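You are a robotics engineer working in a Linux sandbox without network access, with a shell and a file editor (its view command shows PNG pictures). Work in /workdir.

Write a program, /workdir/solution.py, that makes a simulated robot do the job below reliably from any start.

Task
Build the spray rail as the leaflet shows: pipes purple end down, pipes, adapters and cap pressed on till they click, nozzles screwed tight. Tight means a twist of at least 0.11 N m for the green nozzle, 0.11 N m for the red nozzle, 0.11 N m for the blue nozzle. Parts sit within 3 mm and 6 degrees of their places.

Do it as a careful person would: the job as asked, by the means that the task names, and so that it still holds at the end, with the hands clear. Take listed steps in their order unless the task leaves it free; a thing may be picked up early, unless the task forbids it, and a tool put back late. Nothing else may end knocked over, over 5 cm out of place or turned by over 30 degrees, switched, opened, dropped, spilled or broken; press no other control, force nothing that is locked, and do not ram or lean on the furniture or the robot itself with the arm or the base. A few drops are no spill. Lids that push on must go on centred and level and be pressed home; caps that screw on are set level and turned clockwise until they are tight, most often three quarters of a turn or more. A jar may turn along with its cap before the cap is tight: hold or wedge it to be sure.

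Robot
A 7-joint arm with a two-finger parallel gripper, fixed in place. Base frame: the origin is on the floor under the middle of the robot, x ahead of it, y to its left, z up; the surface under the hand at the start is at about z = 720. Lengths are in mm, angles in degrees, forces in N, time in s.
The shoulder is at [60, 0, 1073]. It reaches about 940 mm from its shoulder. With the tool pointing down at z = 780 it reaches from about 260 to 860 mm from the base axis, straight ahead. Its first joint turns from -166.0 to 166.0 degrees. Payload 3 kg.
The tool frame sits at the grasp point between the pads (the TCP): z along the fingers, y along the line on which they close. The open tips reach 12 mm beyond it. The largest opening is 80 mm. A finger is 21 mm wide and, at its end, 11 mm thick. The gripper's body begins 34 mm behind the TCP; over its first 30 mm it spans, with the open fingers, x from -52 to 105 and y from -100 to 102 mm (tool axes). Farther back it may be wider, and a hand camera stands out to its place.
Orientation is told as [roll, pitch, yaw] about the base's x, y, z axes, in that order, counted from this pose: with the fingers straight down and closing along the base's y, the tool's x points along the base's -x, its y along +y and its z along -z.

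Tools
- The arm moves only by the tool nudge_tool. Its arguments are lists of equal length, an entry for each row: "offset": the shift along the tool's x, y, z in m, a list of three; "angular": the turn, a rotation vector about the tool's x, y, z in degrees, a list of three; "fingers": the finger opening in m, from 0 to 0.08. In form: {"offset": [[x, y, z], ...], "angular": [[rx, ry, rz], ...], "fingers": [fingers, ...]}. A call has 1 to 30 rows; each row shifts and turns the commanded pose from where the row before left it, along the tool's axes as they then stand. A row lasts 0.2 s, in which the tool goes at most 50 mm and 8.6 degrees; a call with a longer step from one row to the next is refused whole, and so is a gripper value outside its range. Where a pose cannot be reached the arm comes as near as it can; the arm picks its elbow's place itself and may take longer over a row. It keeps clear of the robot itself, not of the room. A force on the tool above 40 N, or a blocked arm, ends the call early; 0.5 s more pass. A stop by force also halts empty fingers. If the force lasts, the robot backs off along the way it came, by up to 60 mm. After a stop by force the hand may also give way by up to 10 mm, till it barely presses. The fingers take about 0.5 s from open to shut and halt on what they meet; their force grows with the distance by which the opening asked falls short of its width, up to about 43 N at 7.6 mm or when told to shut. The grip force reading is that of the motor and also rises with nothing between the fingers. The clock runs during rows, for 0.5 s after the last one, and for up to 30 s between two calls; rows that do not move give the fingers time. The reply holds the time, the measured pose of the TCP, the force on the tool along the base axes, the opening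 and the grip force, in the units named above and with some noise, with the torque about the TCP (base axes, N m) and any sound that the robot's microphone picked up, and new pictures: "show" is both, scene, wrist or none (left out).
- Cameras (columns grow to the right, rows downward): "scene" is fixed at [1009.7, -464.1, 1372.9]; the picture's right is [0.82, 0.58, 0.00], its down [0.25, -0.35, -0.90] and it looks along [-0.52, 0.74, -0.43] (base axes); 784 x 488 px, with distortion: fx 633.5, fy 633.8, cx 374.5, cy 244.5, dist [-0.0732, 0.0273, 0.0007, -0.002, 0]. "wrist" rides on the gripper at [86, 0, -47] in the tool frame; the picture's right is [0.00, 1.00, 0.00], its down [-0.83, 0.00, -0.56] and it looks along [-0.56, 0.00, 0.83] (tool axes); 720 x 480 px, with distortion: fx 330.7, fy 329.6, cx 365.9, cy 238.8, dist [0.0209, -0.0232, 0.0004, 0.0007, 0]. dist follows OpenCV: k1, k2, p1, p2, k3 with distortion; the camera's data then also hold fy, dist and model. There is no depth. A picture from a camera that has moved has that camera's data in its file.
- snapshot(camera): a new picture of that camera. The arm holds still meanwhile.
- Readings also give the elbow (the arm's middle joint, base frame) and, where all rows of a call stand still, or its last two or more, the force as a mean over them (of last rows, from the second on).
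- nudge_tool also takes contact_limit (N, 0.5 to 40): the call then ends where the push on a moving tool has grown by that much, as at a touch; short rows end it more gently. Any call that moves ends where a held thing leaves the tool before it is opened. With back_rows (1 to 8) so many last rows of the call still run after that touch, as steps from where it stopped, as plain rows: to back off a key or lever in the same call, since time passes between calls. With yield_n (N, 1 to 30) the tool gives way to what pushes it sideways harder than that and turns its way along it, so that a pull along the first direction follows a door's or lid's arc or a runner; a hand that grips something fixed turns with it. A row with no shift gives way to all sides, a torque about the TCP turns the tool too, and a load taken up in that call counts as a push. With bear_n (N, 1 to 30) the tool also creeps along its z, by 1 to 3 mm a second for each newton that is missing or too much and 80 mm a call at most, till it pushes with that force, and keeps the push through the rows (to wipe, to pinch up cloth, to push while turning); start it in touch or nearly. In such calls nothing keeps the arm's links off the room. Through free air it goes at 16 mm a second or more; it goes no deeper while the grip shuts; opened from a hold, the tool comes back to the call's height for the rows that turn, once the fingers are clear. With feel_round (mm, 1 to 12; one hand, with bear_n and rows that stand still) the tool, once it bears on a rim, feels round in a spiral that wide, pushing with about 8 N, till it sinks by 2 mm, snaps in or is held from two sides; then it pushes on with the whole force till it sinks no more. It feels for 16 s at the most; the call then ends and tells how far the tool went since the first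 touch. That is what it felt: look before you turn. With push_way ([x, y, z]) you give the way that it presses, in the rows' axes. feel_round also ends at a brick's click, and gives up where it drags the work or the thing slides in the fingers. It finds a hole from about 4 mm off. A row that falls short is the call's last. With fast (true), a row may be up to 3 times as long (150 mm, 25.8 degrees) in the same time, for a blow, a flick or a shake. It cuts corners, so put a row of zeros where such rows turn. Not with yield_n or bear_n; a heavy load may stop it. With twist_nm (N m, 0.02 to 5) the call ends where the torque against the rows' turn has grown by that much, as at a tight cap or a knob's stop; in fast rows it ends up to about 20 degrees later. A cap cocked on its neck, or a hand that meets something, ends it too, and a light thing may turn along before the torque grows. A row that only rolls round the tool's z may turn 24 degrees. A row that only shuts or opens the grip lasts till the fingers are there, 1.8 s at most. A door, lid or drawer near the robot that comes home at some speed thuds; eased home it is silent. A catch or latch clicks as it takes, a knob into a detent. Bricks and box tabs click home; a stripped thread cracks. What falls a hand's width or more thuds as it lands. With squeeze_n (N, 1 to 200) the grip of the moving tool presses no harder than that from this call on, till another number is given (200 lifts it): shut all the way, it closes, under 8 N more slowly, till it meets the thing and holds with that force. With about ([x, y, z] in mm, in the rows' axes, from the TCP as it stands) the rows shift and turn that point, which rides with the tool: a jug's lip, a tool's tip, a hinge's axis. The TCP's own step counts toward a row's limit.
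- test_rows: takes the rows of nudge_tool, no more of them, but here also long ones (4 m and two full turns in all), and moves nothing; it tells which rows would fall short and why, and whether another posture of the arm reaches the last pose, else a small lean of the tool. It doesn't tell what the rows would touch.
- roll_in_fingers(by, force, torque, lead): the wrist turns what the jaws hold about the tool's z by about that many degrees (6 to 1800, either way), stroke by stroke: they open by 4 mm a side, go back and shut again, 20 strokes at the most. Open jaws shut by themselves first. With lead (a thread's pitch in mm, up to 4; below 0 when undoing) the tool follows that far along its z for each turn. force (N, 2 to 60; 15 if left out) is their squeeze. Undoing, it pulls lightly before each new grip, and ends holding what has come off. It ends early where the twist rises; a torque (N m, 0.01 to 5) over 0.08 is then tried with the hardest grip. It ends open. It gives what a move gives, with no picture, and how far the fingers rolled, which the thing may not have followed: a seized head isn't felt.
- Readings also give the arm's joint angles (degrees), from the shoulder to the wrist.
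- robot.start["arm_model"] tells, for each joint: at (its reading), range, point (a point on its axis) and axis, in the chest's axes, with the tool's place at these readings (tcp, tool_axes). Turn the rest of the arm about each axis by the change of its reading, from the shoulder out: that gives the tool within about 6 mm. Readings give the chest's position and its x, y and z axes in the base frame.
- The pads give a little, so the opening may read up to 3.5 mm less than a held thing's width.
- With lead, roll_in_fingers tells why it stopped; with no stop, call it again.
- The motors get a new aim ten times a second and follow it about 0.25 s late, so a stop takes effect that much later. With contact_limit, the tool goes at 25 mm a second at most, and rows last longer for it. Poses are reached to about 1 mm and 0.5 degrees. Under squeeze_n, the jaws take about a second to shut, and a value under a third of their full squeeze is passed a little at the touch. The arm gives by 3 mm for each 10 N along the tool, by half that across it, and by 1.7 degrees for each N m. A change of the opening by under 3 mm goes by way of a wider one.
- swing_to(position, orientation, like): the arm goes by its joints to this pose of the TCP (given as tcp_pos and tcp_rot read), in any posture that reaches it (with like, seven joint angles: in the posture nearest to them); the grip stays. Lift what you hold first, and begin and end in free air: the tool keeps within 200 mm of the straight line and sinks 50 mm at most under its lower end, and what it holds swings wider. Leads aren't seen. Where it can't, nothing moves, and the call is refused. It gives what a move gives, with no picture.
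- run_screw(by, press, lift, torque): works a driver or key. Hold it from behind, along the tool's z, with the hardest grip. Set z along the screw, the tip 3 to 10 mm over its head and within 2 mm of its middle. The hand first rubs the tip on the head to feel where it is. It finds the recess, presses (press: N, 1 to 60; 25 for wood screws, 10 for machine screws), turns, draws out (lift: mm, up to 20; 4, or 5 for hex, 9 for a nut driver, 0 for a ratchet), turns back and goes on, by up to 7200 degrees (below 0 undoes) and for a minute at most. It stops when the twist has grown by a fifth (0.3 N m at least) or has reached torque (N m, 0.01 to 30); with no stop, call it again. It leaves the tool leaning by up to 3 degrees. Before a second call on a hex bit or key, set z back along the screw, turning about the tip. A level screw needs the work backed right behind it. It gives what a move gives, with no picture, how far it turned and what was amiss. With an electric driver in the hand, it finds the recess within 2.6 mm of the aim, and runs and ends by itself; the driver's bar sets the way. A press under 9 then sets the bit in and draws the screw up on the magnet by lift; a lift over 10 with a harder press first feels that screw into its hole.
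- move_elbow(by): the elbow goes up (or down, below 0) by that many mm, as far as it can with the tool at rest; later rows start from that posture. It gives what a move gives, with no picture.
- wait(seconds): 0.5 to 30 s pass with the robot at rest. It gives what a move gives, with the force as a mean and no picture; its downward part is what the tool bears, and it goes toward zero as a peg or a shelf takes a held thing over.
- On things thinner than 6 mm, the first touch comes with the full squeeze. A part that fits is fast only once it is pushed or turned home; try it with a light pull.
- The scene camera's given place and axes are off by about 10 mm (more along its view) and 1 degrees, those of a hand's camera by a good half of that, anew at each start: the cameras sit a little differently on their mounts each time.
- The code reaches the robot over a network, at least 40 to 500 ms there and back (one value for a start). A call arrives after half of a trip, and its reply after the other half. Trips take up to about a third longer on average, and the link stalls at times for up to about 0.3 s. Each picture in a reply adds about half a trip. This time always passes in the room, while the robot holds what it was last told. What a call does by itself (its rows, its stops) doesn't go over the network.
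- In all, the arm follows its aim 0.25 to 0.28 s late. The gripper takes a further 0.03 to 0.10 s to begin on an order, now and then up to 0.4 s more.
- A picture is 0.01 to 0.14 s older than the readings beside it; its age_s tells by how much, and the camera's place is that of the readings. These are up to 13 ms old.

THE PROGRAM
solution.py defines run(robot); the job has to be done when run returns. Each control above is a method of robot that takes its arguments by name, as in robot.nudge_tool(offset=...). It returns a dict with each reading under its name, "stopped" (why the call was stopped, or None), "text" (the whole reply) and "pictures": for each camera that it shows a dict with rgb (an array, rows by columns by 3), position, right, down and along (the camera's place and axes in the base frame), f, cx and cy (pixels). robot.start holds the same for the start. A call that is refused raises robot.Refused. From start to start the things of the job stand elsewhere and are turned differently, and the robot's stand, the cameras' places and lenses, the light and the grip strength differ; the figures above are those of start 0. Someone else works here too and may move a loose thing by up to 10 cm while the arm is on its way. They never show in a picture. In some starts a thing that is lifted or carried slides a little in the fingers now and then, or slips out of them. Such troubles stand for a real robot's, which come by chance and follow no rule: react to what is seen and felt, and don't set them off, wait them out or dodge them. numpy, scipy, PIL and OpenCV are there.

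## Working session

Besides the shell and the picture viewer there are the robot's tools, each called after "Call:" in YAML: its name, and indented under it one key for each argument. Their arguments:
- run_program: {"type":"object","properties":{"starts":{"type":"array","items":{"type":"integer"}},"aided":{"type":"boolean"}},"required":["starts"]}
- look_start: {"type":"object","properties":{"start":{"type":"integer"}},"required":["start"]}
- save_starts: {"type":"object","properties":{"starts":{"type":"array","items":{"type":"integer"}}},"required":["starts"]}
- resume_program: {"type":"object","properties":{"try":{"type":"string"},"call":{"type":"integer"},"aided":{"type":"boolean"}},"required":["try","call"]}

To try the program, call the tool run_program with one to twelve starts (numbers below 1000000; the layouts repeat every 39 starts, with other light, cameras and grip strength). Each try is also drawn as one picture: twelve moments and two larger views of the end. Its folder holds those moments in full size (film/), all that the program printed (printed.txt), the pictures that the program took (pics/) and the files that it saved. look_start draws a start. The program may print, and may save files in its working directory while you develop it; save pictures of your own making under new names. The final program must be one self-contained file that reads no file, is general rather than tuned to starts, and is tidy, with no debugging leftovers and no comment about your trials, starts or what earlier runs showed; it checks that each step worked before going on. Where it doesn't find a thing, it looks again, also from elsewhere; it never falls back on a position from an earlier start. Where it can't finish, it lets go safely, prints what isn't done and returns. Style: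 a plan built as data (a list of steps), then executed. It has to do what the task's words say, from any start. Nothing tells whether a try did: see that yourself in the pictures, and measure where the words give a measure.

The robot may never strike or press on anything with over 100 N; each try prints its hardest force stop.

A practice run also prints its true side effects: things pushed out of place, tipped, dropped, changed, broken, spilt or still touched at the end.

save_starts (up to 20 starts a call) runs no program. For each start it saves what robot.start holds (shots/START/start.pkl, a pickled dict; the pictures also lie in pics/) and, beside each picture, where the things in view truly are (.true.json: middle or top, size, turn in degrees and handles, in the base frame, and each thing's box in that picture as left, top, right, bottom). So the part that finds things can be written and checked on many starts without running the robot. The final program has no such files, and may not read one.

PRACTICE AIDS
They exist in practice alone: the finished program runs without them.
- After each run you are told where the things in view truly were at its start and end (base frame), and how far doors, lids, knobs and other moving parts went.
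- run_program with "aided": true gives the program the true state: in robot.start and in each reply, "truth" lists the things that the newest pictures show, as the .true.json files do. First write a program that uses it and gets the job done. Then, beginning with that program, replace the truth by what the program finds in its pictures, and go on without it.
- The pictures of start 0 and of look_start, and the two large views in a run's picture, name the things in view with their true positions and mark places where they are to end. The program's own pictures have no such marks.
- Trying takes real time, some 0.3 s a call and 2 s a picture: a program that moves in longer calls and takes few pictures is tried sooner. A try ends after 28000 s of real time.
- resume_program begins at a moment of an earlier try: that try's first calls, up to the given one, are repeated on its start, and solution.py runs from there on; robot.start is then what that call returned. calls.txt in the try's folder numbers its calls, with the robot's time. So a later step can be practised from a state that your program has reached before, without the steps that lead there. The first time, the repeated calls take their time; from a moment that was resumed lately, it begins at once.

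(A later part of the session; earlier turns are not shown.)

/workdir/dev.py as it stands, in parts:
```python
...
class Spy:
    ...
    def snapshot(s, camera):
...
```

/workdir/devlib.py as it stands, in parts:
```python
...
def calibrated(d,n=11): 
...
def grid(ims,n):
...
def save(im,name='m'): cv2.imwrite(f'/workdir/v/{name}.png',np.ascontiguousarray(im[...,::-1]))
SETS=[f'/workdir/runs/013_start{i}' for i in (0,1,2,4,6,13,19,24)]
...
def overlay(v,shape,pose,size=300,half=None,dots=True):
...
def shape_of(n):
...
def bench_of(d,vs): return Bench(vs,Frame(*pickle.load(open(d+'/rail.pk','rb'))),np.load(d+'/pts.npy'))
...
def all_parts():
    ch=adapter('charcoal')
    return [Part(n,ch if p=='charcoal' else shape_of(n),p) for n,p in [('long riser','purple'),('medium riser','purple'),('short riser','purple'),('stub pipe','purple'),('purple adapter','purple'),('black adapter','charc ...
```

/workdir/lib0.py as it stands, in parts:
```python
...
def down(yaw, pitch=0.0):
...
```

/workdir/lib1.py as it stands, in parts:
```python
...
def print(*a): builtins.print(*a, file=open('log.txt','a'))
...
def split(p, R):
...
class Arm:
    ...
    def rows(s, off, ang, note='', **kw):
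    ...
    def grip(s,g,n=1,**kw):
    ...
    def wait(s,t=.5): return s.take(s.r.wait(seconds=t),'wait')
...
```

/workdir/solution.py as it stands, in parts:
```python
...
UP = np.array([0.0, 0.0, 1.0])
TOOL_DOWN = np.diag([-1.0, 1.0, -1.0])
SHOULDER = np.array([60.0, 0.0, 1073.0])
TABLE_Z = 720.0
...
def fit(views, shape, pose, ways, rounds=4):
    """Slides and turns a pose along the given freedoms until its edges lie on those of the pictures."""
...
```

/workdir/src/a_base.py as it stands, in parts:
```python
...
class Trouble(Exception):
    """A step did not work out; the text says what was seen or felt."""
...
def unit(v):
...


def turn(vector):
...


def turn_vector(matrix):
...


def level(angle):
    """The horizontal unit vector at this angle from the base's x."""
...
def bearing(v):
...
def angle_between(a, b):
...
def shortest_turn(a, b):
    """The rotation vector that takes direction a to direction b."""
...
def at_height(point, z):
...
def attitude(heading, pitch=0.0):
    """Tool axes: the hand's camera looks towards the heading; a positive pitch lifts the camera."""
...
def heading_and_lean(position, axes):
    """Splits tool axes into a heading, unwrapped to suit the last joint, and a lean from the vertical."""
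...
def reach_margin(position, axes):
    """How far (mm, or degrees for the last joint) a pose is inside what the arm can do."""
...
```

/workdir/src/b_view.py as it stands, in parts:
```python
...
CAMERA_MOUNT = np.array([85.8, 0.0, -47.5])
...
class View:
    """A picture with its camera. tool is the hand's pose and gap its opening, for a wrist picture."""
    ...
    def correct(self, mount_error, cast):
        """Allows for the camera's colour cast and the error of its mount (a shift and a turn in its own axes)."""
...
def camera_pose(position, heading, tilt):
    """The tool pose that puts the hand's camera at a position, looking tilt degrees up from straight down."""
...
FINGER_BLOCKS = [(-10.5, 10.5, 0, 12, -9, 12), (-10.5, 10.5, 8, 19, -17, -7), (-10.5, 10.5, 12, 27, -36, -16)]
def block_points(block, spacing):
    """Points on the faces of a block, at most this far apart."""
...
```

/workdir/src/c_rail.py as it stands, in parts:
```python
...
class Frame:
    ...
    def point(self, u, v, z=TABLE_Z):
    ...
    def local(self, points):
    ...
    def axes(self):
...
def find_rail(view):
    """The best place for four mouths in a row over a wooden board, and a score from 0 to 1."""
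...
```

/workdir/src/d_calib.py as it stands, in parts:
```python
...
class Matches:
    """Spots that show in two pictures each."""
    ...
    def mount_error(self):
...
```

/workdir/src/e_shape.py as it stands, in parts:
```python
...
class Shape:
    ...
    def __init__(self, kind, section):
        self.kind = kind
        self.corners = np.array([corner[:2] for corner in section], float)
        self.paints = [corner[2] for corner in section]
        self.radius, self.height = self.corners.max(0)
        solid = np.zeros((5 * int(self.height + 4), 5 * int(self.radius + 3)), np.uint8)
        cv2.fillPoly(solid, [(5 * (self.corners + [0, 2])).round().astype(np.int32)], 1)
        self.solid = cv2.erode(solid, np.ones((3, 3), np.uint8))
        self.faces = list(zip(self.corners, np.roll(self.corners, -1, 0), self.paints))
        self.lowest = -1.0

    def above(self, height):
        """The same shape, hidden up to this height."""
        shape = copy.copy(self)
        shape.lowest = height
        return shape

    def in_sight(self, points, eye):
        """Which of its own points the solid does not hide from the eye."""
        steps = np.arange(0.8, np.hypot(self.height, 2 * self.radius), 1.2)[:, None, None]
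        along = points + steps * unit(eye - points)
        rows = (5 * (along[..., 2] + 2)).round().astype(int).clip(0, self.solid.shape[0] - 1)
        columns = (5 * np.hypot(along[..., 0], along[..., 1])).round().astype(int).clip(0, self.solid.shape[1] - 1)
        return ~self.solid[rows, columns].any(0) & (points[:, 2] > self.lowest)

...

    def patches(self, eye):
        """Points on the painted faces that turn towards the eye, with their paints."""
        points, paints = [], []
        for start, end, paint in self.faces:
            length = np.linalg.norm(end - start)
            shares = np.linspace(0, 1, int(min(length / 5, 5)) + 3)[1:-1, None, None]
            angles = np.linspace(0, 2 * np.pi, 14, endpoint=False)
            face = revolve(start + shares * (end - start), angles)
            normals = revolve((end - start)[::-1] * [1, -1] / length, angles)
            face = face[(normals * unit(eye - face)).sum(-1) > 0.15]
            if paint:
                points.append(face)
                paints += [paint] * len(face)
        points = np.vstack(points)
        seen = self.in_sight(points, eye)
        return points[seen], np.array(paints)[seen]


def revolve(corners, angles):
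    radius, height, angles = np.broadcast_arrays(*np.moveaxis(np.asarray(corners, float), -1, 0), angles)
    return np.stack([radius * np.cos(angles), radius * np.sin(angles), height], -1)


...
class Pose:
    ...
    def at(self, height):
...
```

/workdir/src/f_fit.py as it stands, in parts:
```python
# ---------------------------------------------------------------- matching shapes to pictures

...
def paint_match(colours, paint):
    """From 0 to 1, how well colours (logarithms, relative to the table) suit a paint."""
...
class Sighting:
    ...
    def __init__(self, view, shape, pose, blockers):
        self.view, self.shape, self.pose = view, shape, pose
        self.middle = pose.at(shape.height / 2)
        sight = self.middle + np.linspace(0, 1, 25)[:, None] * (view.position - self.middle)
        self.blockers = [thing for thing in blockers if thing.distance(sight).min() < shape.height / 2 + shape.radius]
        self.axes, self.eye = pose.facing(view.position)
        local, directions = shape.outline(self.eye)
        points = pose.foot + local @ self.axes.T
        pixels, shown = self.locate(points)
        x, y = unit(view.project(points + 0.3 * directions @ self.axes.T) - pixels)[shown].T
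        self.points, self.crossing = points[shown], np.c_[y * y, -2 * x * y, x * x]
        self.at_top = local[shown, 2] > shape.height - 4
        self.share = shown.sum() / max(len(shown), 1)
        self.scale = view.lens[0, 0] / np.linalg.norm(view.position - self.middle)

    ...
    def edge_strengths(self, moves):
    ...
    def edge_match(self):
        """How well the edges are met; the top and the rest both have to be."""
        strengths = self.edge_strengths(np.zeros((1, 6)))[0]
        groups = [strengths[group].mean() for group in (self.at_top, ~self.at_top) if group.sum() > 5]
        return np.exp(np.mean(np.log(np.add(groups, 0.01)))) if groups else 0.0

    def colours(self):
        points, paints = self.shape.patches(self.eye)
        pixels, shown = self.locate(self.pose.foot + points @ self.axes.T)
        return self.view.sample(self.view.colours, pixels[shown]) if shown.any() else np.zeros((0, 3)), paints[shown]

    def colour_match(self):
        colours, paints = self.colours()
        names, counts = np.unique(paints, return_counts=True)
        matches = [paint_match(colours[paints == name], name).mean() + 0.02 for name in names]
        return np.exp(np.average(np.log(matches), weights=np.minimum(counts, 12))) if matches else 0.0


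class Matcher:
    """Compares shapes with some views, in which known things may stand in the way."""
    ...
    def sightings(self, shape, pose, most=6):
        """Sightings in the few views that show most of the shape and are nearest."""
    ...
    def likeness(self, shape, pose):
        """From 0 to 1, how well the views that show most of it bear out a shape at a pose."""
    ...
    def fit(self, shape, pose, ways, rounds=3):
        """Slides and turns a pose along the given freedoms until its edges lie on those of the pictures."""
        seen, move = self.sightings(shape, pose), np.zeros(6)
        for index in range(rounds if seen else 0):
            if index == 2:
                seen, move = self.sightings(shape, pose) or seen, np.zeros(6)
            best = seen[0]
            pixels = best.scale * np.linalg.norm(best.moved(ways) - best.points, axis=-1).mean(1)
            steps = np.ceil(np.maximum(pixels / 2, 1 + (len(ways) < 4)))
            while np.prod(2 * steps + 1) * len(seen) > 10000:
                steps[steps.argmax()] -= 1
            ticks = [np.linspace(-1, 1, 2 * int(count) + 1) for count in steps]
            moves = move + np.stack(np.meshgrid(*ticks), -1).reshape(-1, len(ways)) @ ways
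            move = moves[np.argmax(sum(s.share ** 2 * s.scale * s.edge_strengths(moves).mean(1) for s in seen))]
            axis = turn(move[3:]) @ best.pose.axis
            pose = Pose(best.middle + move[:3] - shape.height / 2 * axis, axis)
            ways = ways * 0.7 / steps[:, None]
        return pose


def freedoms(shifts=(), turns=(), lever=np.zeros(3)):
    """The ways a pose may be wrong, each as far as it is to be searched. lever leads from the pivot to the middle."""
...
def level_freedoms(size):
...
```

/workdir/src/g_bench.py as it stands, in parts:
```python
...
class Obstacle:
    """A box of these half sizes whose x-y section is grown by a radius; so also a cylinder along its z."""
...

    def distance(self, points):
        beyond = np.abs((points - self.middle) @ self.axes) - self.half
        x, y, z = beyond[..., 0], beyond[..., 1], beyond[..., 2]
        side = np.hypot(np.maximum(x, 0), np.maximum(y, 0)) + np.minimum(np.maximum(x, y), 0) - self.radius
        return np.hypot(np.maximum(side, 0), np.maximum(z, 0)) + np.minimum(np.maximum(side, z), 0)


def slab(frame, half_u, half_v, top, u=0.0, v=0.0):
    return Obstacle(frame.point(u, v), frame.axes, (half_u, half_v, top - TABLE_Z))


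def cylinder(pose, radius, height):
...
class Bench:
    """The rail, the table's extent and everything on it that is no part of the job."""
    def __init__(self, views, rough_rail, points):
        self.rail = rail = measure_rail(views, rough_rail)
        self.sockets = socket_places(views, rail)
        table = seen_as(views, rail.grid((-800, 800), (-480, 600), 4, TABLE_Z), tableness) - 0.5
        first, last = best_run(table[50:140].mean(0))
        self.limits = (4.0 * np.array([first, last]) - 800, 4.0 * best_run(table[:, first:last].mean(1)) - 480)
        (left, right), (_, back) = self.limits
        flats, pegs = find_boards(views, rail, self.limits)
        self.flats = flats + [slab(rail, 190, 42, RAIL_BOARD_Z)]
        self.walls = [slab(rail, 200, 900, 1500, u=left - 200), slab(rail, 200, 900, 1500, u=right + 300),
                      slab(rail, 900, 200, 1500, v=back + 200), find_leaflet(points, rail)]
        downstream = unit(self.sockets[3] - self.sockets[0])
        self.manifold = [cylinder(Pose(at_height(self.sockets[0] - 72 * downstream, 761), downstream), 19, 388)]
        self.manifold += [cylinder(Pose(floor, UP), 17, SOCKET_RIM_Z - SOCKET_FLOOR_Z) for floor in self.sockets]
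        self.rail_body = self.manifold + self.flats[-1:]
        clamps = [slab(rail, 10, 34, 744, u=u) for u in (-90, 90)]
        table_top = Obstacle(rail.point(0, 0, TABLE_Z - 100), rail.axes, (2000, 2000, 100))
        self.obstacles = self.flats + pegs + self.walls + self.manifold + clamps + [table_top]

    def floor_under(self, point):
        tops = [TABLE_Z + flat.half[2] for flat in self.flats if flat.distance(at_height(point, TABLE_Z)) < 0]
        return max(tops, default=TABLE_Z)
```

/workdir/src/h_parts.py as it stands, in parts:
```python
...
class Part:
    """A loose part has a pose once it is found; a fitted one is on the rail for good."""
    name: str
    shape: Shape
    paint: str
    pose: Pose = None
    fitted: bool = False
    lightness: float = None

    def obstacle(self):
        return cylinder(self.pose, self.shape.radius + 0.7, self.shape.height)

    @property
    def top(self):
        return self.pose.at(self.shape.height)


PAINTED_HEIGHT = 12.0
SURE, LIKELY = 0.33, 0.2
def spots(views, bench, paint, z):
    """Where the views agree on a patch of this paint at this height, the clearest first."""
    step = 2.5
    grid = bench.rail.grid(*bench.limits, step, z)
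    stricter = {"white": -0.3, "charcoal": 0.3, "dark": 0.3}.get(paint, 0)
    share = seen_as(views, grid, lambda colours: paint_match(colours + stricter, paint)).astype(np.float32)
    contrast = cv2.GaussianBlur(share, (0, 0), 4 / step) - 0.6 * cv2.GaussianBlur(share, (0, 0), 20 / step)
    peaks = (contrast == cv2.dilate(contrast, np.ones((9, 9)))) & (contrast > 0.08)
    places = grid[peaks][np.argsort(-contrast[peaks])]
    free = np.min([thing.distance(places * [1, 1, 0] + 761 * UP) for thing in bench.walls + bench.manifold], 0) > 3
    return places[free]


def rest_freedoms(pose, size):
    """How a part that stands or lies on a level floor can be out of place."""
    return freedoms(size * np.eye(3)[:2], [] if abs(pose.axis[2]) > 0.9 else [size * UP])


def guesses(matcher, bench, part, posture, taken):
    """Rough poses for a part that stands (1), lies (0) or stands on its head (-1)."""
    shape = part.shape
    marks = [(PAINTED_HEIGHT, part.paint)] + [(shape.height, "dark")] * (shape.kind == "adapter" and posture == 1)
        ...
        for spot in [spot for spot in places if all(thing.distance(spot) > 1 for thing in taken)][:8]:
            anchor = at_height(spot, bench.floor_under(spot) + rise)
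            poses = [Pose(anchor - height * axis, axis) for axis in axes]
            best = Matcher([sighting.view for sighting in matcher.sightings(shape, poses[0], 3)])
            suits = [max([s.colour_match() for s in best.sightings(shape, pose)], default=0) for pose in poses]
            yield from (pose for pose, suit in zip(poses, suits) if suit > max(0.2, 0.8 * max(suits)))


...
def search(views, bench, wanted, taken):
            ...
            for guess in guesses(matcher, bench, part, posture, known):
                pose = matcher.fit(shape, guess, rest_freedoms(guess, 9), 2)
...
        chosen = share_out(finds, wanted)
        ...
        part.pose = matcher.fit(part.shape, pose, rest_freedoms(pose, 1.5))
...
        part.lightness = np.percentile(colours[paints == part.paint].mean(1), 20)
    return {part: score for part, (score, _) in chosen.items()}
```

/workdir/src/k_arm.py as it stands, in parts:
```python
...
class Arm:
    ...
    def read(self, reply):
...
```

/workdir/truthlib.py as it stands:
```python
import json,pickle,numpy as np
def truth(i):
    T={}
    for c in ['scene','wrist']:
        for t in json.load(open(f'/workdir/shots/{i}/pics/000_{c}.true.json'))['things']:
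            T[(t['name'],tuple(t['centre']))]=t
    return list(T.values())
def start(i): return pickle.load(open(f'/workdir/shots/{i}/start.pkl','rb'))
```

```bash
cd /workdir; rm -f v/m.png; cat > t2.py <<'E'
from devlib import *
ims=[]
for k,name in [(4,'medium riser'),(7,'medium riser'),(3,'yellow screen')]:
    d=SETS[k]; vs=calibrated(d); b=bench_of(d,vs); T=truth0(int(d.split('start')[-1]))
    t=[t for t in T if t['name']==name and (name!='yellow screen' or t['foot_top_z'][0]>721)][0]; sh=shape_of(name); m=Matcher(vs,b.rail_body)
    p=m.fit(sh,Pose(np.array([*t['centre'][:2],t['foot_top_z'][0]]),UP),level_freedoms(2)); print(t['foot_top_z'],b.floor_under(p.foot),m.likeness(sh,p))
    for s in m.sightings(sh,p):
        st=s.edge_strengths(np.zeros((1,6)))[0]; c,pa=s.colours()
        print('  share %.2f top %.2f rest %.2f col %.2f'%(s.share,st[s.at_top].mean(),st[~s.at_top].mean(),s.colour_match()),{str(n):(int((pa==n).sum()),round(float(paint_match(c[pa==n],n).mean()),2)) for n in set(pa)})
        ims.append(overlay(s.view,sh,p,280))
save(grid(ims,6))
E
python t2.py
```

```text
[720.0, 820.0] 720.0 0.522043326905034
  share 1.00 top 0.57 rest 0.48 col 0.81 {'hollow': (14, 0.94), 'purple': (15, 0.57), 'white': (44, 0.91)}
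  share 1.00 top 0.49 rest 0.54 col 0.92 {'hollow': (11, 0.75), 'purple': (25, 0.95), 'white': (44, 1.0)}
  share 1.00 top 0.58 rest 0.51 col 1.02 {'hollow': (6, 1.0), 'purple': (25, 0.99), 'white': (44, 1.0)}
  share 1.00 top 0.50 rest 0.48 col 0.89 {'hollow': (8, 0.79), 'purple': (25, 0.88), 'white': (44, 0.91)}
  share 1.00 top 0.61 rest 0.40 col 0.95 {'hollow': (5, 0.73), 'purple': (25, 0.95), 'white': (44, 0.99)}
  share 1.00 top 0.57 rest 0.52 col 1.02 {'hollow': (5, 1.0), 'purple': (25, 1.0), 'white': (44, 1.0)}
[720.0, 820.0] 720.0 0.5056903432314681
  share 1.00 top 0.50 rest 0.55 col 0.92 {'hollow': (13, 0.97), 'purple': (25, 0.76), 'white': (44, 1.0)}
  share 1.00 top 0.52 rest 0.55 col 0.96 {'hollow': (8, 0.84), 'purple': (25, 0.95), 'white': (44, 1.0)}
  share 1.00 top 0.61 rest 0.43 col 0.92 {'hollow': (8, 0.75), 'purple': (25, 0.95), 'white': (44, 0.97)}
  share 1.00 top 0.48 rest 0.54 col 1.02 {'hollow': (3, 1.0), 'purple': (25, 1.0), 'white': (44, 0.99)}
  share 1.00 top 0.51 rest 0.34 col 1.00 {'hollow': (3, 1.0), 'purple': (25, 1.0), 'white': (44, 0.95)}
  share 0.48 top nan rest 0.51 col 1.00 {'purple': (25, 0.97), 'white': (22, 1.0)}
[728.0, 754.0] 728.0 0.40169053628245294
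  share 1.00 top 0.63 rest 0.25 col 0.89 {'yellow': (42, 0.95), 'dark': (18, 0.79)}
  share 1.00 top 0.67 rest 0.09 col 0.91 {'yellow': (37, 0.85), 'dark': (23, 0.93)}
  share 1.00 top 0.42 rest 0.34 col 0.89 {'yellow': (44, 0.94), 'dark': (8, 0.78)}
  share 1.00 top 0.46 rest 0.50 col 0.89 {'yellow': (56, 0.98), 'dark': (5, 0.65)}
  share 1.00 top 0.55 rest 0.46 col 0.90 {'yellow': (44, 0.97), 'dark': (8, 0.75)}/workdir/t2.py:9: RuntimeWarning: Mean of empty slice.
  print('  share %.2f top %.2f rest %.2f col %.2f'%(s.share,st[s.at_top].mean(),st[~s.at_top].mean(),s.colour_match()),{str(n):(int((pa==n).sum()),round(float(paint_match(c[pa==n],n).mean()),2)) for n in set(pa)})
numpy/_core/_methods.py:144: RuntimeWarning: invalid value encountered in scalar divide
  ret = ret.dtype.type(ret / rcount)
```

View /workdir/v/m.png

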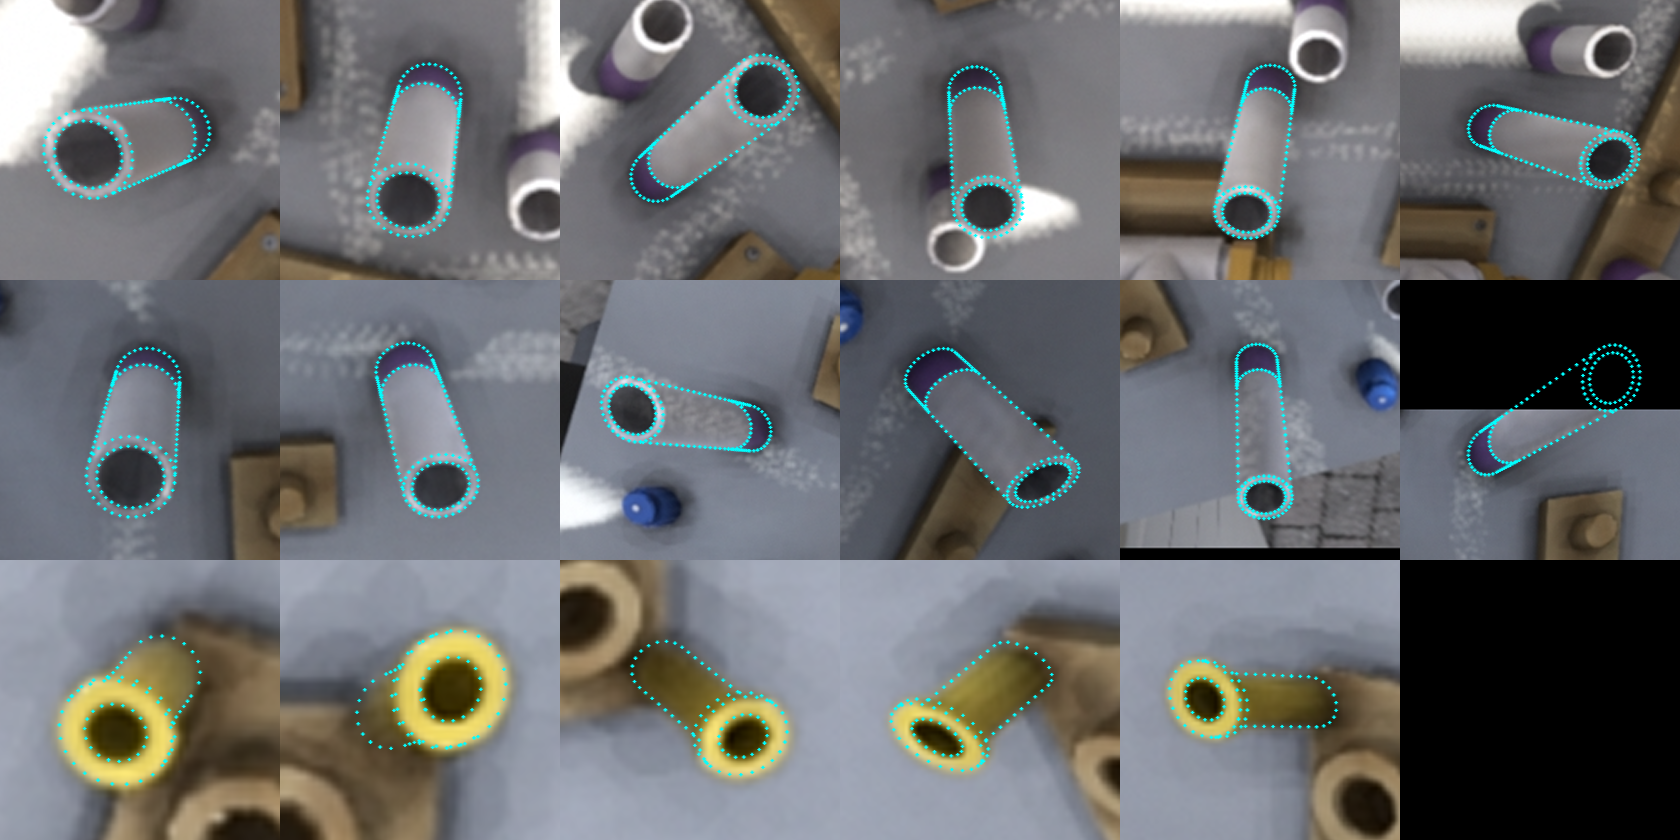

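```bash
cd /workdir; cat > t2.py <<'E'
from devlib import *
for k,name in [(4,'medium riser'),(7,'medium riser'),(6,'medium riser'),(0,'medium riser'),(5,'short riser')]:
    d=SETS[k]; vs=calibrated(d); b=bench_of(d,vs); T=truth0(int(d.split('start')[-1]))
    t=[t for t in T if t['name']==name][0]; sh=shape_of(name); m=Matcher(vs,b.rail_body); c=np.array(t['centre'])
    for g in guesses(m,b,Part(name,sh,'purple'),int(t['tilt']<10),[]):
        off=g.at(sh.height/2)-c
        if np.linalg.norm(off)<25:
            p=m.fit(sh,g,rest_freedoms(g,9),2); p3=m.fit(sh,g,rest_freedoms(g,9),3); print(k,off,p.at(sh.height/2)-c,round(m.likeness(sh,p),2),round(m.likeness(sh,p3),2))
    print('  spots',[(s-c)[:2] for s in spots(vs,b,'purple',734) if np.linalg.norm((s-c)[:2])<60])
E
python t2.py
```

```text
  spots [array([  4.05, -13.65]), array([-43.67, -26.05])]
7 [12.68 -3.4   0.  ] [ 2.42 -0.34  0.  ] 0.24 0.3
  spots [array([12.68, -3.4 ])]
6 [ -1.86 -11.76   0.  ] [ 0.09 -1.71  0.  ] 0.28 0.33
  spots [array([ -1.86, -11.76])]
0 [ -0.51 -12.61   0.  ] [ 0.03 -2.35  0.  ] 0.32 0.38
  spots [array([ -0.51, -12.61])]
5 [23.83  2.09  0.35] [29.23 -6.28  0.35] 0.11 0.11
5 [18.55  6.14  0.35] [28.18 -4.12  0.35] 0.11 0.11
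5 [12.4   8.69  0.35] [6.37 2.12 0.35] 0.06 0.05
5 [5.8  9.56 0.35] [6.97 1.73 0.35] 0.11 0.12
  spots [array([  4.03, -17.71])]
```

```bash
cd /workdir; python - <<'E'
s=open('src/f_fit.py').read()
s=s.replace("np.maximum(pixels / 2, 1 + (len(ways) < 4))","np.maximum(pixels / 2.5, 1 + (len(ways) < 4))")
s=s.replace('''        self.at_top = local[shown, 2] > shape.height - 4
''','''        self.at_end = np.abs(local[shown, 2] - shape.height * (self.eye[2] > 0)) < 4
''').replace("(self.at_top, ~self.at_top)","(self.at_end, ~self.at_end)").replace("the top and the rest both have to be","the near end and the rest both have to be")
s=s.replace('''        points, paints = self.shape.patches(self.eye)''','''        """The colours seen on the shape, and on which of its faces."""
        points, faces = self.shape.patches(self.eye)''').replace("paints[shown]","faces[shown]")
s=s.replace('''        colours, paints = self.colours()
        names, counts = np.unique(paints, return_counts=True)
        matches = [paint_match(colours[paints == name], name).mean() + 0.02 for name in names]
''','''        colours, faces = self.colours()
        numbers, counts = np.unique(faces, return_counts=True)
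        matches = [paint_match(colours[faces == face], self.shape.paints[face]).mean() + 0.02 for face in numbers]
''')
open('src/f_fit.py','w').write(s)
s=open('src/e_shape.py').read()
a=s.index('    def patches('); b=s.index('def revolve(')
s=s[:a]+'''    def patches(self, eye):
        """Points on the painted faces that turn towards the eye, with the numbers of these faces."""
        seen = (self.normals * unit(eye - self.surface)).sum(1) > 0.15
        seen[seen] = self.in_sight(self.surface[seen], eye)
        return self.surface[seen], self.face_numbers[seen]


'''+s[b:]
s=s.replace('''        self.lowest = -1.0
''','''        self.lowest = -1.0
        angles, samples = np.linspace(0, 2 * np.pi, 14, endpoint=False), []
        for number, (start, end, paint) in enumerate(self.faces):
            normals = revolve(unit(end - start)[::-1] * [1, -1], angles)
            shares = np.linspace(0, 1, int(min(np.linalg.norm(end - start) / 5, 5)) + 3)[1:-1] if paint else []
            samples += [np.c_[revolve(start + s * (end - start), angles), normals, 0 * angles + number] for s in shares]
        samples = np.vstack(samples)
        self.surface, self.normals, self.face_numbers = samples[:, :3], samples[:, 3:6], samples[:, 6].astype(int)
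''')
s=s.replace("steps = np.arange(0.8, np.hypot(self.height, 2 * self.radius), 1.2)[:, None, None]","steps = np.geomspace(0.8, np.hypot(self.height, 2 * self.radius), 24)[:, None, None]")
open('src/e_shape.py','w').write(s)
s=open('src/g_bench.py').read()
a=s.index('    def floor_under(')
s=s[:a]+'''    def floors_near(self, point):
        """The heights that a thing seen near this point may rest on."""
        distances = [flat.distance(at_height(point, TABLE_Z) + (flat.half[2] - 0.1) * UP * 0) for flat in self.flats]
        tops = [TABLE_Z + flat.half[2] for flat, distance in zip(self.flats, distances) if distance < 10]
        return tops + [TABLE_Z] * bool(min(distances) > -8)


'''.replace(" + (flat.half[2] - 0.1) * UP * 0","")
s=s.replace("return Obstacle(frame.point(u, v), frame.axes, (half_u, half_v, top - TABLE_Z))","return Obstacle(frame.point(u, v, top - 500), frame.axes, (half_u, half_v, 500))")
s=s.replace("distance(at_height(point, TABLE_Z))","distance(at_height(point, TABLE_Z - 100))").replace("[TABLE_Z + flat.half[2] for flat","[flat.top for flat")
s=s.replace('''    def distance(self, points):''','''    @property
    def top(self):
        return self.middle[2] + np.abs(self.axes[2]) @ self.half + self.radius * np.hypot(*self.axes[2, :2])

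    def distance(self, points):''')
s=s.replace("Obstacle(rail.point(0, 0, TABLE_Z - 100), rail.axes, (2000, 2000, 100))","slab(rail, 2000, 2000, TABLE_Z)").replace(", 1500,",", 1400,")
open('src/g_bench.py','w').write(s)
s=open('src/h_parts.py').read()
s=s.replace('''    return freedoms(size * np.eye(3)[:2], [] if abs(pose.axis[2]) > 0.9 else [size * UP])''','''    return freedoms(size * np.eye(3)[:2], [] if abs(pose.axis[2]) > 0.9 else [min(size, 8) * UP])''')
s=s.replace('''            anchor = at_height(spot, bench.floor_under(spot) + rise)
            poses = [Pose(anchor - height * axis, axis) for axis in axes]
''','''            poses = [Pose(at_height(spot, floor + rise) - height * axis, axis)
                     for floor in bench.floors_near(spot) for axis in axes]
''')
s=s.replace("rest_freedoms(guess, 9), 2)","rest_freedoms(guess, shape.radius + 5), 2 + (posture == 0))")
s=s.replace("finds.append((matcher.likeness(shape, pose), shape, pose))","finds.append((matcher.likeness(shape, pose) * (1 if posture == 1 else 0.9), shape, pose))")
s=s.replace('''        colours, paints = map(np.concatenate, zip(*[s.colours() for s in matcher.sightings(part.shape, part.pose)]))
        part.lightness = np.percentile(colours[paints == part.paint].mean(1), 20)
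''','''        colours, faces = map(np.concatenate, zip(*[s.colours() for s in matcher.sightings(part.shape, part.pose)]))
        part.lightness = np.percentile(colours[faces < 4].mean(1), 20)
''')
s=s.replace("if suit > max(0.2, 0.8 * max(suits))","if suit > max(0.12, 0.7 * max(suits))")
open('src/h_parts.py','w').write(s)
E
python t.py
```

```text
_start0 19s long r 0.44 e0.7 | medium 0.44 e0.8 | short  0.42 e0.9 | stub p 0.52 e0.5 | purple 0.39 e1.1 | black  0.48 e0.3 L-1.29 | grey a 0.36 e0.5 L-0.63 | red no 0.50 e1.0 | green  0.47 e1.0 | blue n 0.47 e1.0 | yellow 0.53 e0.7 | yellow 0.38 e0.4 | yellow 0.37 e0.2 | flush  0.36 e0.7
_start1 15s long r 0.59 e0.7 | medium 0.48 e0.3 | short  0.43 e0.9 | stub p 0.55 e0.4 | purple 0.40 e0.6 | black  0.49 e0.2 L-1.20 | grey a 0.38 e0.2 L-0.81 | red no 0.46 e1.2 | green  0.41 e0.9 | blue n 0.48 e0.9 | yellow 0.46 e0.4 | yellow 0.39 e0.5 | yellow 0.37 e0.6 | flush  0.38 e0.8
_start2 28s long r 0.38 e0.8 | medium 0.43 e0.9 | short  0.28 e0.8 T90 | stub p 0.51 e0.4 | purple 0.38 e1.1 | black  0.44 e0.6 L-1.26 | grey a 0.37 e0.4 L-0.76 | red no 0.50 e1.2 | green  0.42 e0.9 | blue n 0.46 e1.2 | yellow 0.43 e0.4 | yellow 0.41 e1.1 | yellow 0.40 e0.7 | flush  0.42 e1.1
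_start4 17s long r 0.44 e0.7 | medium 0.63 e0.7 | short  0.49 e0.7 | stub p 0.55 e0.4 | purple 0.40 e1.0 | black  0.48 e0.9 L-1.28 | grey a 0.37 e1.4 L-0.77 | red no 0.49 e0.9 | green  0.48 e0.8 | blue n 0.48 e0.9 | yellow 0.42 e0.7 | yellow 0.40 e0.9 | yellow 0.37 e0.4 | flush  0.36 e0.8
_start6 23s long r 0.44 e1.1 | medium 0.46 e0.6 | short  0.50 e0.9 | stub p 0.52 e0.6 | purple 0.44 e0.6 | black  0.40 e0.5 L-1.24 | grey a 0.31 e0.5 L-0.60 | red no 0.51 e1.5 | green  0.50 e1.0 | blue n 0.50 e1.1 | yellow 0.48 e0.4 | yellow 0.42 e0.3 | yellow 0.39 e0.6 | flush  0.37 e0.9
start13 22s long r 0.40 e0.5 | medium 0.61 e0.2 | short  0.32 e0.8 T90 | stub p 0.51 e0.6 | purple 0.39 e0.9 | black  0.45 e0.5 L-1.17 | grey a 0.38 e1.1 L-0.71 | red no 0.50 e0.9 | green  0.49 e0.9 | blue n 0.45 e1.1 | yellow 0.42 e0.5 | yellow 0.42 e1.2 | yellow 0.40 e0.5 | flush  0.38 e0.9
start19 20s long r 0.42 e1.0 | medium 0.48 e0.3 | short  0.46 e1.1 | stub p 0.48 e0.6 | purple 0.39 e1.1 | black  0.43 e0.5 L-1.23 | grey a 0.36 e0.8 L-0.83 | red no 0.48 e1.0 | green  0.47 e0.9 | blue n 0.47 e1.2 | yellow 0.45 e1.1 | yellow 0.42 e1.0 | yellow 0.39 e1.2 | flush  0.36 e0.9
start24 31s long r 0.41 e0.6 | medium 0.46 e0.6 | short  0.35 e1.2 | stub p 0.54 e0.0 | purple 0.42 e0.4 | black  0.37 e1.1 L-1.21 | grey a 0.34 e0.8 L-0.81 | red no 0.51 e0.9 | green  0.47 e1.1 | blue n 0.47 e1.0 | yellow 0.45 e0.5 | yellow 0.45 e0.3 | yellow 0.44 e0.4 | flush  0.33 e0.5
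```

```bash
cd /workdir; python - <<'E'
s=open('src/h_parts.py').read()
s=s.replace('''    def obstacle(self):
        return cylinder(self.pose, self.shape.radius + 0.7, self.shape.height)
''','''    def obstacles(self):
        if self.shape.kind == "adapter":
            return [cylinder(self.pose, 16.5, 26), cylinder(self.pose, 9, self.shape.height)]
        return [cylinder(self.pose, self.shape.radius + 0.3, self.shape.height)]
''')
open('src/h_parts.py','w').write(s)
E
cat > src/k_arm.py <<'E'
# ---------------------------------------------------------------- the arm

STILL = np.zeros((2, 3))


def poses_between(start, end, step):
    """Tool poses from one to another: round the shoulder rather than past it, easing in and out of long moves."""
    def polar(point, axes):
        heading, lean = heading_and_lean(point, axes)
        return np.r_[bearing(point - SHOULDER), np.linalg.norm((point - SHOULDER)[:2]), point[2], heading, lean]

    first, last = polar(*start), polar(*end)
    change = last - first
    length = np.linalg.norm([np.radians(change[0]) * max(first[1], last[1]), change[1], change[2]])
    turning = abs(change[3]) + np.linalg.norm(change[4:])
    count = int(np.ceil(max(length / step, turning / 8, 1)))
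    speeds = np.ones(count) if count < 3 or step < 10 else np.r_[0.5, np.ones(count - 1), 0.5]
    poses = []
    for share in np.cumsum(speeds) / speeds.sum():
        around, out, z, heading, *lean = first + share * change
        poses.append((at_height(SHOULDER + out * level(around), z), turn(lean) @ attitude(heading)))
    return poses


def rows_through(poses):
    """The shifts and turns, in tool axes, that lead from each pose to the next."""
    return [(axes.T @ (there - here), turn_vector(axes.T @ next_axes))
            for (here, axes), (there, next_axes) in zip(poses, poses[1:])]


class Arm:
    """Moves the tool to poses in the base frame and keeps the newest readings."""

    def __init__(self, robot):
        self.robot = robot
        self.opening = 80.0
        self.sounds = []
        self.read(robot.start)

    def read(self, reply):
        self.position = np.array(reply["tcp_pos"], float)
        self.axes = Rotation.from_euler("xyz", reply["tcp_rot"], degrees=True).as_matrix() @ TOOL_DOWN
        self.force = np.array(reply["wrist_force"], float)
        self.twist = reply["moment"][2]
        self.gap = reply["finger_gap"]
        self.stopped = reply.get("stopped")
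        self.fell_short = "out of reach" in reply["text"]
        self.sounds += [line for line in reply["text"].splitlines() if line.startswith("heard")]

    @property
    def pose(self):
        return self.position, self.axes

    def heard(self, *words):
        return any(word in sound for sound in self.sounds for word in words)

    def arguments(self, rows):
        shifts, turns = np.array(rows, float).transpose(1, 0, 2)
        return dict(offset=(shifts / 1000).tolist(), angular=turns.tolist(), fingers=[self.opening / 1000] * len(rows))

    def run_rows(self, rows, **options):
        """Rows are (shift, turn) in tool axes. Tells whether they ran to their end."""
        for first in range(0, len(rows), 30):
            self.read(self.robot.nudge_tool(**self.arguments(rows[first:first + 30]), **options))
            if self.stopped or self.fell_short:
                return False
        return True

    def set_fingers(self, opening, **options):
        self.opening = float(np.clip(opening, 0, 80))
        self.run_rows([STILL] * 2, **options)

    def bear(self, force, rows, **options):
        """Pushes straight down with a force."""
        return self.run_rows([STILL] * rows, bear_n=force, push_way=(-UP @ self.axes).tolist(), **options)

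    def move(self, position, axes=None, step=40.0, **options):
        poses = poses_between(self.pose, (position, self.axes if axes is None else axes), step)
        return self.run_rows(rows_through([self.pose] + poses), **options)

    def move_freely(self, position, axes=None, step=40.0):
        """A move through free air, which has to arrive."""
        for _ in range(3):
            if self.move(position, axes, step):
                return
            if self.stopped:
                raise Trouble(f"the arm was stopped on its way ({self.stopped})")
        if np.linalg.norm(self.position - position) > 8:
            raise Trouble("the arm could not reach a place")

    def settle(self, position, axes, tolerance=0.6):
        """Moves to a pose and corrects what the joints' friction leaves."""
        for _ in range(5):
            self.move_freely(position, axes, step=15)
            miss = position - self.position
            if np.linalg.norm(miss * [1, 1, 0.4]) < tolerance and np.linalg.norm(turn_vector(self.axes.T @ axes)) < 0.7:
                break

    def can_reach(self, *stations):
        """Asks the robot whether it could go through these poses."""
        poses = [self.pose]
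        for station in stations:
            leg = poses_between(poses[-1], station, 40)
            poses += leg[::-int(np.ceil(len(leg) / 9))][::-1]
        return "every row is in reach" in self.robot.test_rows(**self.arguments(rows_through(poses)))["text"]

    def picture(self):
        self.read(self.robot.wait(seconds=0.5))
        return View(self.robot.snapshot(camera="wrist")["pictures"]["wrist"], self.pose, self.gap)


E
cat > src/l_scene.py <<'E'
# ---------------------------------------------------------------- keeping track of the bench

# Camera places for a survey: u, v, height over the table, heading from the rail's v, tilt from straight down.
SURVEY = [(-230, -290, 330, 0, 20), (-270, -30, 350, -70, 15), (-20, -120, 340, -50, 0), (0, -340, 300, 0, 45),
          (230, -290, 330, 10, 20), (280, -50, 350, 80, 15), (150, 80, 350, 160, 15), (-150, 80, 350, 160, 15),
          (-60, -120, 350, 90, 30), (0, -130, 280, 0, 30)]
LOOKING_Z = 1000.0


class Scene:
    """What is known of the bench and of each part, and the looking that keeps it true."""

    def __init__(self, arm, parts):
        self.arm, self.parts = arm, parts
        self.calibration = None
        self.bench = None

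    def look(self):
        view = self.arm.picture()
        return view.correct(*self.calibration) if self.calibration else view

    def look_from(self, camera, heading, tilt):
        """A wrist picture from as near to a viewpoint high over the work as the arm reaches."""
        outward = bearing(camera - SHOULDER)
        heading = outward + np.clip((heading - outward + 135) % 360 - 135, -90, 180)
        easy = at_height(SHOULDER + 480 * level(outward), camera[2])
        for share in np.linspace(0, 1, 21):
            position, axes = camera_pose(camera + share * (easy - camera), heading, tilt)
            position[2] = max(position[2], LOOKING_Z - 30 * (not any(part.fitted for part in self.parts)))
            if reach_margin(position, axes) > 5 and (not self.bench or room(position, axes, self.obstacles()) > 15):
                break
        if self.arm.position[2] < LOOKING_Z - 40:
            self.arm.move_freely(at_height(self.arm.position, LOOKING_Z))
        self.arm.move_freely(position, axes)
        return self.look()

    def survey_views(self, rail, shift=0.0):
        return [self.look_from(rail.point(u + shift, v, TABLE_Z + height), rail.angle + 90 + heading, tilt)
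                for u, v, height, heading, tilt in SURVEY]

    def find_rail_roughly(self):
        """Looks where the fixed camera shows the rail, and failing that all round."""
        score, rail = find_rail(View(self.arm.robot.start["pictures"]["scene"]))
        viewpoints = [(rail.point(0, -150, TABLE_Z + 350), rail.angle + 90)] if rail else []
        viewpoints += [(at_height(480 * level(angle), TABLE_Z + 350), angle) for angle in (60, 30, 0, -30, -60)]
        for camera, heading in viewpoints:
            view = self.look_from(camera, heading, 15)
            score, rail = find_rail(view)
            if score > 0.65:
                return view, rail
        raise Trouble("the rail is nowhere in view")

    def survey(self):
        """Calibrates the hand's camera, measures the bench and finds the parts."""
        first, rail = self.find_rail_roughly()
        views = [first] + self.survey_views(rail)
        matches = Matches(views)
        self.calibration = (matches.mount_error(), np.median([view.cast for view in views], 0))
        views = [view.correct(*self.calibration) for view in views]
        self.bench = Bench(views, rail, matches.points(self.calibration[0]))
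        self.search(views)
        if self.missing():
            self.search(self.survey_views(self.bench.rail, 70))

    def obstacles(self, *without):
        return self.bench.obstacles + self.part_obstacles(*without)

    def part_obstacles(self, *without):
        return [thing for part in self.parts if part.pose and part not in without for thing in part.obstacles()]

    def matcher(self, views, *without):
        return Matcher(views, self.bench.rail_body + self.part_obstacles(*without))

    def missing(self):
        return [part for part in self.parts if part.pose is None]

    def search(self, views):
        search(views, self.bench, self.missing(), self.part_obstacles())
        twins = [part for part in self.parts if part.paint == "charcoal" and part.pose and not part.fitted]
        if len(twins) == 2 and twins[0].lightness > twins[1].lightness:
            twins[0].pose, twins[1].pose = twins[1].pose, twins[0].pose
            twins[0].lightness, twins[1].lightness = twins[1].lightness, twins[0].lightness

    def find(self, part, near):
        """Looks for a part from three sides of where it was last, and then all over the bench."""
        part.pose = None
        outward = bearing(near - SHOULDER)
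        self.search([self.look_from(at_height(near, TABLE_Z + 330) - 110 * level(heading), heading, 12)
                     for heading in outward + np.array([-80, 40, 160])])
        for shift in (0, 70):
            if part.pose is None:
                self.search(self.survey_views(self.bench.rail, shift))

    def check(self, view):
        """Follows the loose parts that a view shows well. Tells whether all were where they had been."""
        gone = []
        for part in self.parts:
            if part.pose and not part.fitted:
                matcher = self.matcher([view], part)
                if any(seen.share > 0.7 and seen.scale > 0.8 for seen in matcher.sightings(part.shape, part.pose)):
                    pose = matcher.fit(part.shape, part.pose, rest_freedoms(part.pose, 3))
                    score = matcher.likeness(part.shape, pose)
                    if score < 0.14:
                        gone.append((part, part.pose.at(part.shape.height / 2)))
                    elif score > LIKELY and np.linalg.norm(view.position - pose.foot) < 260:
                        part.pose = pose
        for part, _ in gone:
            part.pose = None
        for part, place in gone:
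            if part.pose is None:
                self.find(part, place)
        return not gone


E
cat > src/j_plan.py <<'E'
# ---------------------------------------------------------------- choosing grips

BODY_BLOCKS = [(-24, 24, -100, 102, -70, -34), (-31, 31, -100, 102, -110, -70), (-52, -28, -20, 20, -84, -46),
               (72, 108, -13, 13, -86, -50), (30, 80, -10, 10, -100, -74), (-45, 45, -92, 102, -160, -110),
               (-50, 50, -50, 50, -290, -160)]
BODY = np.vstack([block_points(block, 9 - block[5] / 8) for block in BODY_BLOCKS])
FINGER = np.vstack([block_points(block, 7) for block in FINGER_BLOCKS])
MARGINS = np.r_[np.full(2 * len(FINGER), 1.5), np.full(len(BODY), 4.0)]
WIDTHS = {"pipe": 26.7, "adapter": 33.4, "cap": 33.4, "nozzle": 25.0, "screen": 16.0}


def hand_points(opening):
    finger = FINGER + [0, opening / 2, 0]
    return np.vstack([finger, finger * [1, -1, 1], BODY])


def clearances(position, axes, obstacles, opening):
    """For each obstacle near it, how much more room the hand has than it needs."""
    points = position + hand_points(opening) @ axes.T
    near = [thing for thing in obstacles if thing.distance(position - 100 * axes[:, 2]) < 220]
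    return np.array([(thing.distance(points) - MARGINS).min() for thing in near] + [100])


def room(position, axes, obstacles, opening=80):
    return clearances(position, axes, obstacles, opening).min()


def lean_of(axes):
    return angle_between(axes[:, 2], -UP)


def tool_pose(held, target, spin):
    """The tool pose that puts a held part at a target pose, turned by spin about the part's axis."""
    def frame(axis, side):
        side = unit(side - (side @ axis) * axis)
        return np.c_[np.cross(side, axis), side, axis]

    side = np.cross(UP, target.axis) if abs(target.axis[2]) < 0.999 else np.array([0.0, 1.0, 0.0])
    axes = turn(spin * target.axis) @ frame(target.axis, side) @ frame(held.axis, np.array([0.0, 1.0, 0.0])).T
    return target.foot - axes @ held.foot, axes


def realign(axes, held, target):
    """The tool pose nearest to these axes that puts a held part at a target pose."""
    axes = turn(shortest_turn(axes @ held.axis, target.axis)) @ axes
    return target.foot - axes @ held.foot, axes


@dataclass
class Stance:
    """A pose of the hand at a part, with the opening that it has room for and how awkward it is."""
    cost: float
    position: np.ndarray
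    axes: np.ndarray
    opening: float


def stances(held, target, width, obstacles, lift, most_lean=70):
    """The poses, best first, in which the hand could hold a part at a target pose and lift it from there."""
    found = []
    for spin in range(0, 360, 10):
        position, axes = tool_pose(held, target, spin)
        reach = min(reach_margin(position, axes), reach_margin(position + lift * UP, axes))
        if reach < 0 or lean_of(axes) > most_lean or abs(axes[2, 1]) > 0.45:
            continue
        sight = np.linspace(position + 40 * UP + axes @ CAMERA_MOUNT, target.at(8), 12)[:-1]
        cost = 0.15 * max(40 - reach, 0) + 30 * abs(axes[2, 1]) + 4 * any(t.distance(sight).min() < 4 for t in obstacles)
        cost += 0.01 * abs(heading_and_lean(position, axes)[0] - bearing(position - SHOULDER) - 45)
        for slack in (16, 9):
            spare = clearances(position, axes, obstacles, width + slack)
            if spare.min() >= 0:
                crowding = (np.maximum(12 - spare, 0) ** 2).sum() / 10
                found.append(Stance(cost + crowding + 8 * (slack < 16), position, axes, width + slack))
                break
    return sorted(found, key=lambda stance: stance.cost)


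def grips(part):
    """Ways to hold a part as it rests now: their awkwardness, and the part's pose in tool axes."""
    shape, tilt, found = part.shape, part.pose.tilt, []
    for slant in np.arange(-160, 161, 10):
        lean = abs(tilt - abs(slant))
        if lean > 62 or (abs(slant) > tilt + 62) or (tilt > 45 and abs(slant) > tilt):
            continue
        axis = np.array([np.sin(np.radians(slant)), 0, -np.cos(np.radians(slant))])
        towards_tips = np.sign(slant) * np.array([-axis[2], 0, axis[0]]) * (1 if axis[0] * np.sign(slant) > 0 else -1)
        heights = {"pipe": [shape.height - 11], "adapter": [17, 20], "cap": [17, 20], "nozzle": [14.5, 17.5],
                   "screen": [29 if abs(slant) < 25 else 25]}[shape.kind] if tilt < 135 else [9]
        for order, height in enumerate(heights):
            for rise in (0, 3.5, 7, 10) if 45 < tilt < 135 else (0,):
                found.append((0.4 * lean + 2 * order + 0.5 * rise, Pose(rise * towards_tips - height * axis, axis)))
    return sorted(found, key=lambda grip: grip[0])


def slant_of(held):
    """How far the hand has to lean for a held part to be upright."""
    return angle_between(held.axis, -UP)


E
python - <<'E'
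import numpy as np
for slant in (-120,-45,45,120):
    axis = np.array([np.sin(np.radians(slant)), 0, -np.cos(np.radians(slant))])
    print(slant,axis.round(2),(np.sign(slant) * np.array([-axis[2], 0, axis[0]])).round(2))
E
```

```text
-120 [-0.87  0.    0.5 ] [ 0.5  -0.    0.87]
-45 [-0.71  0.   -0.71] [-0.71 -0.    0.71]
45 [ 0.71  0.   -0.71] [0.71 0.   0.71]
120 [0.87 0.   0.5 ] [-0.5   0.    0.87]
```

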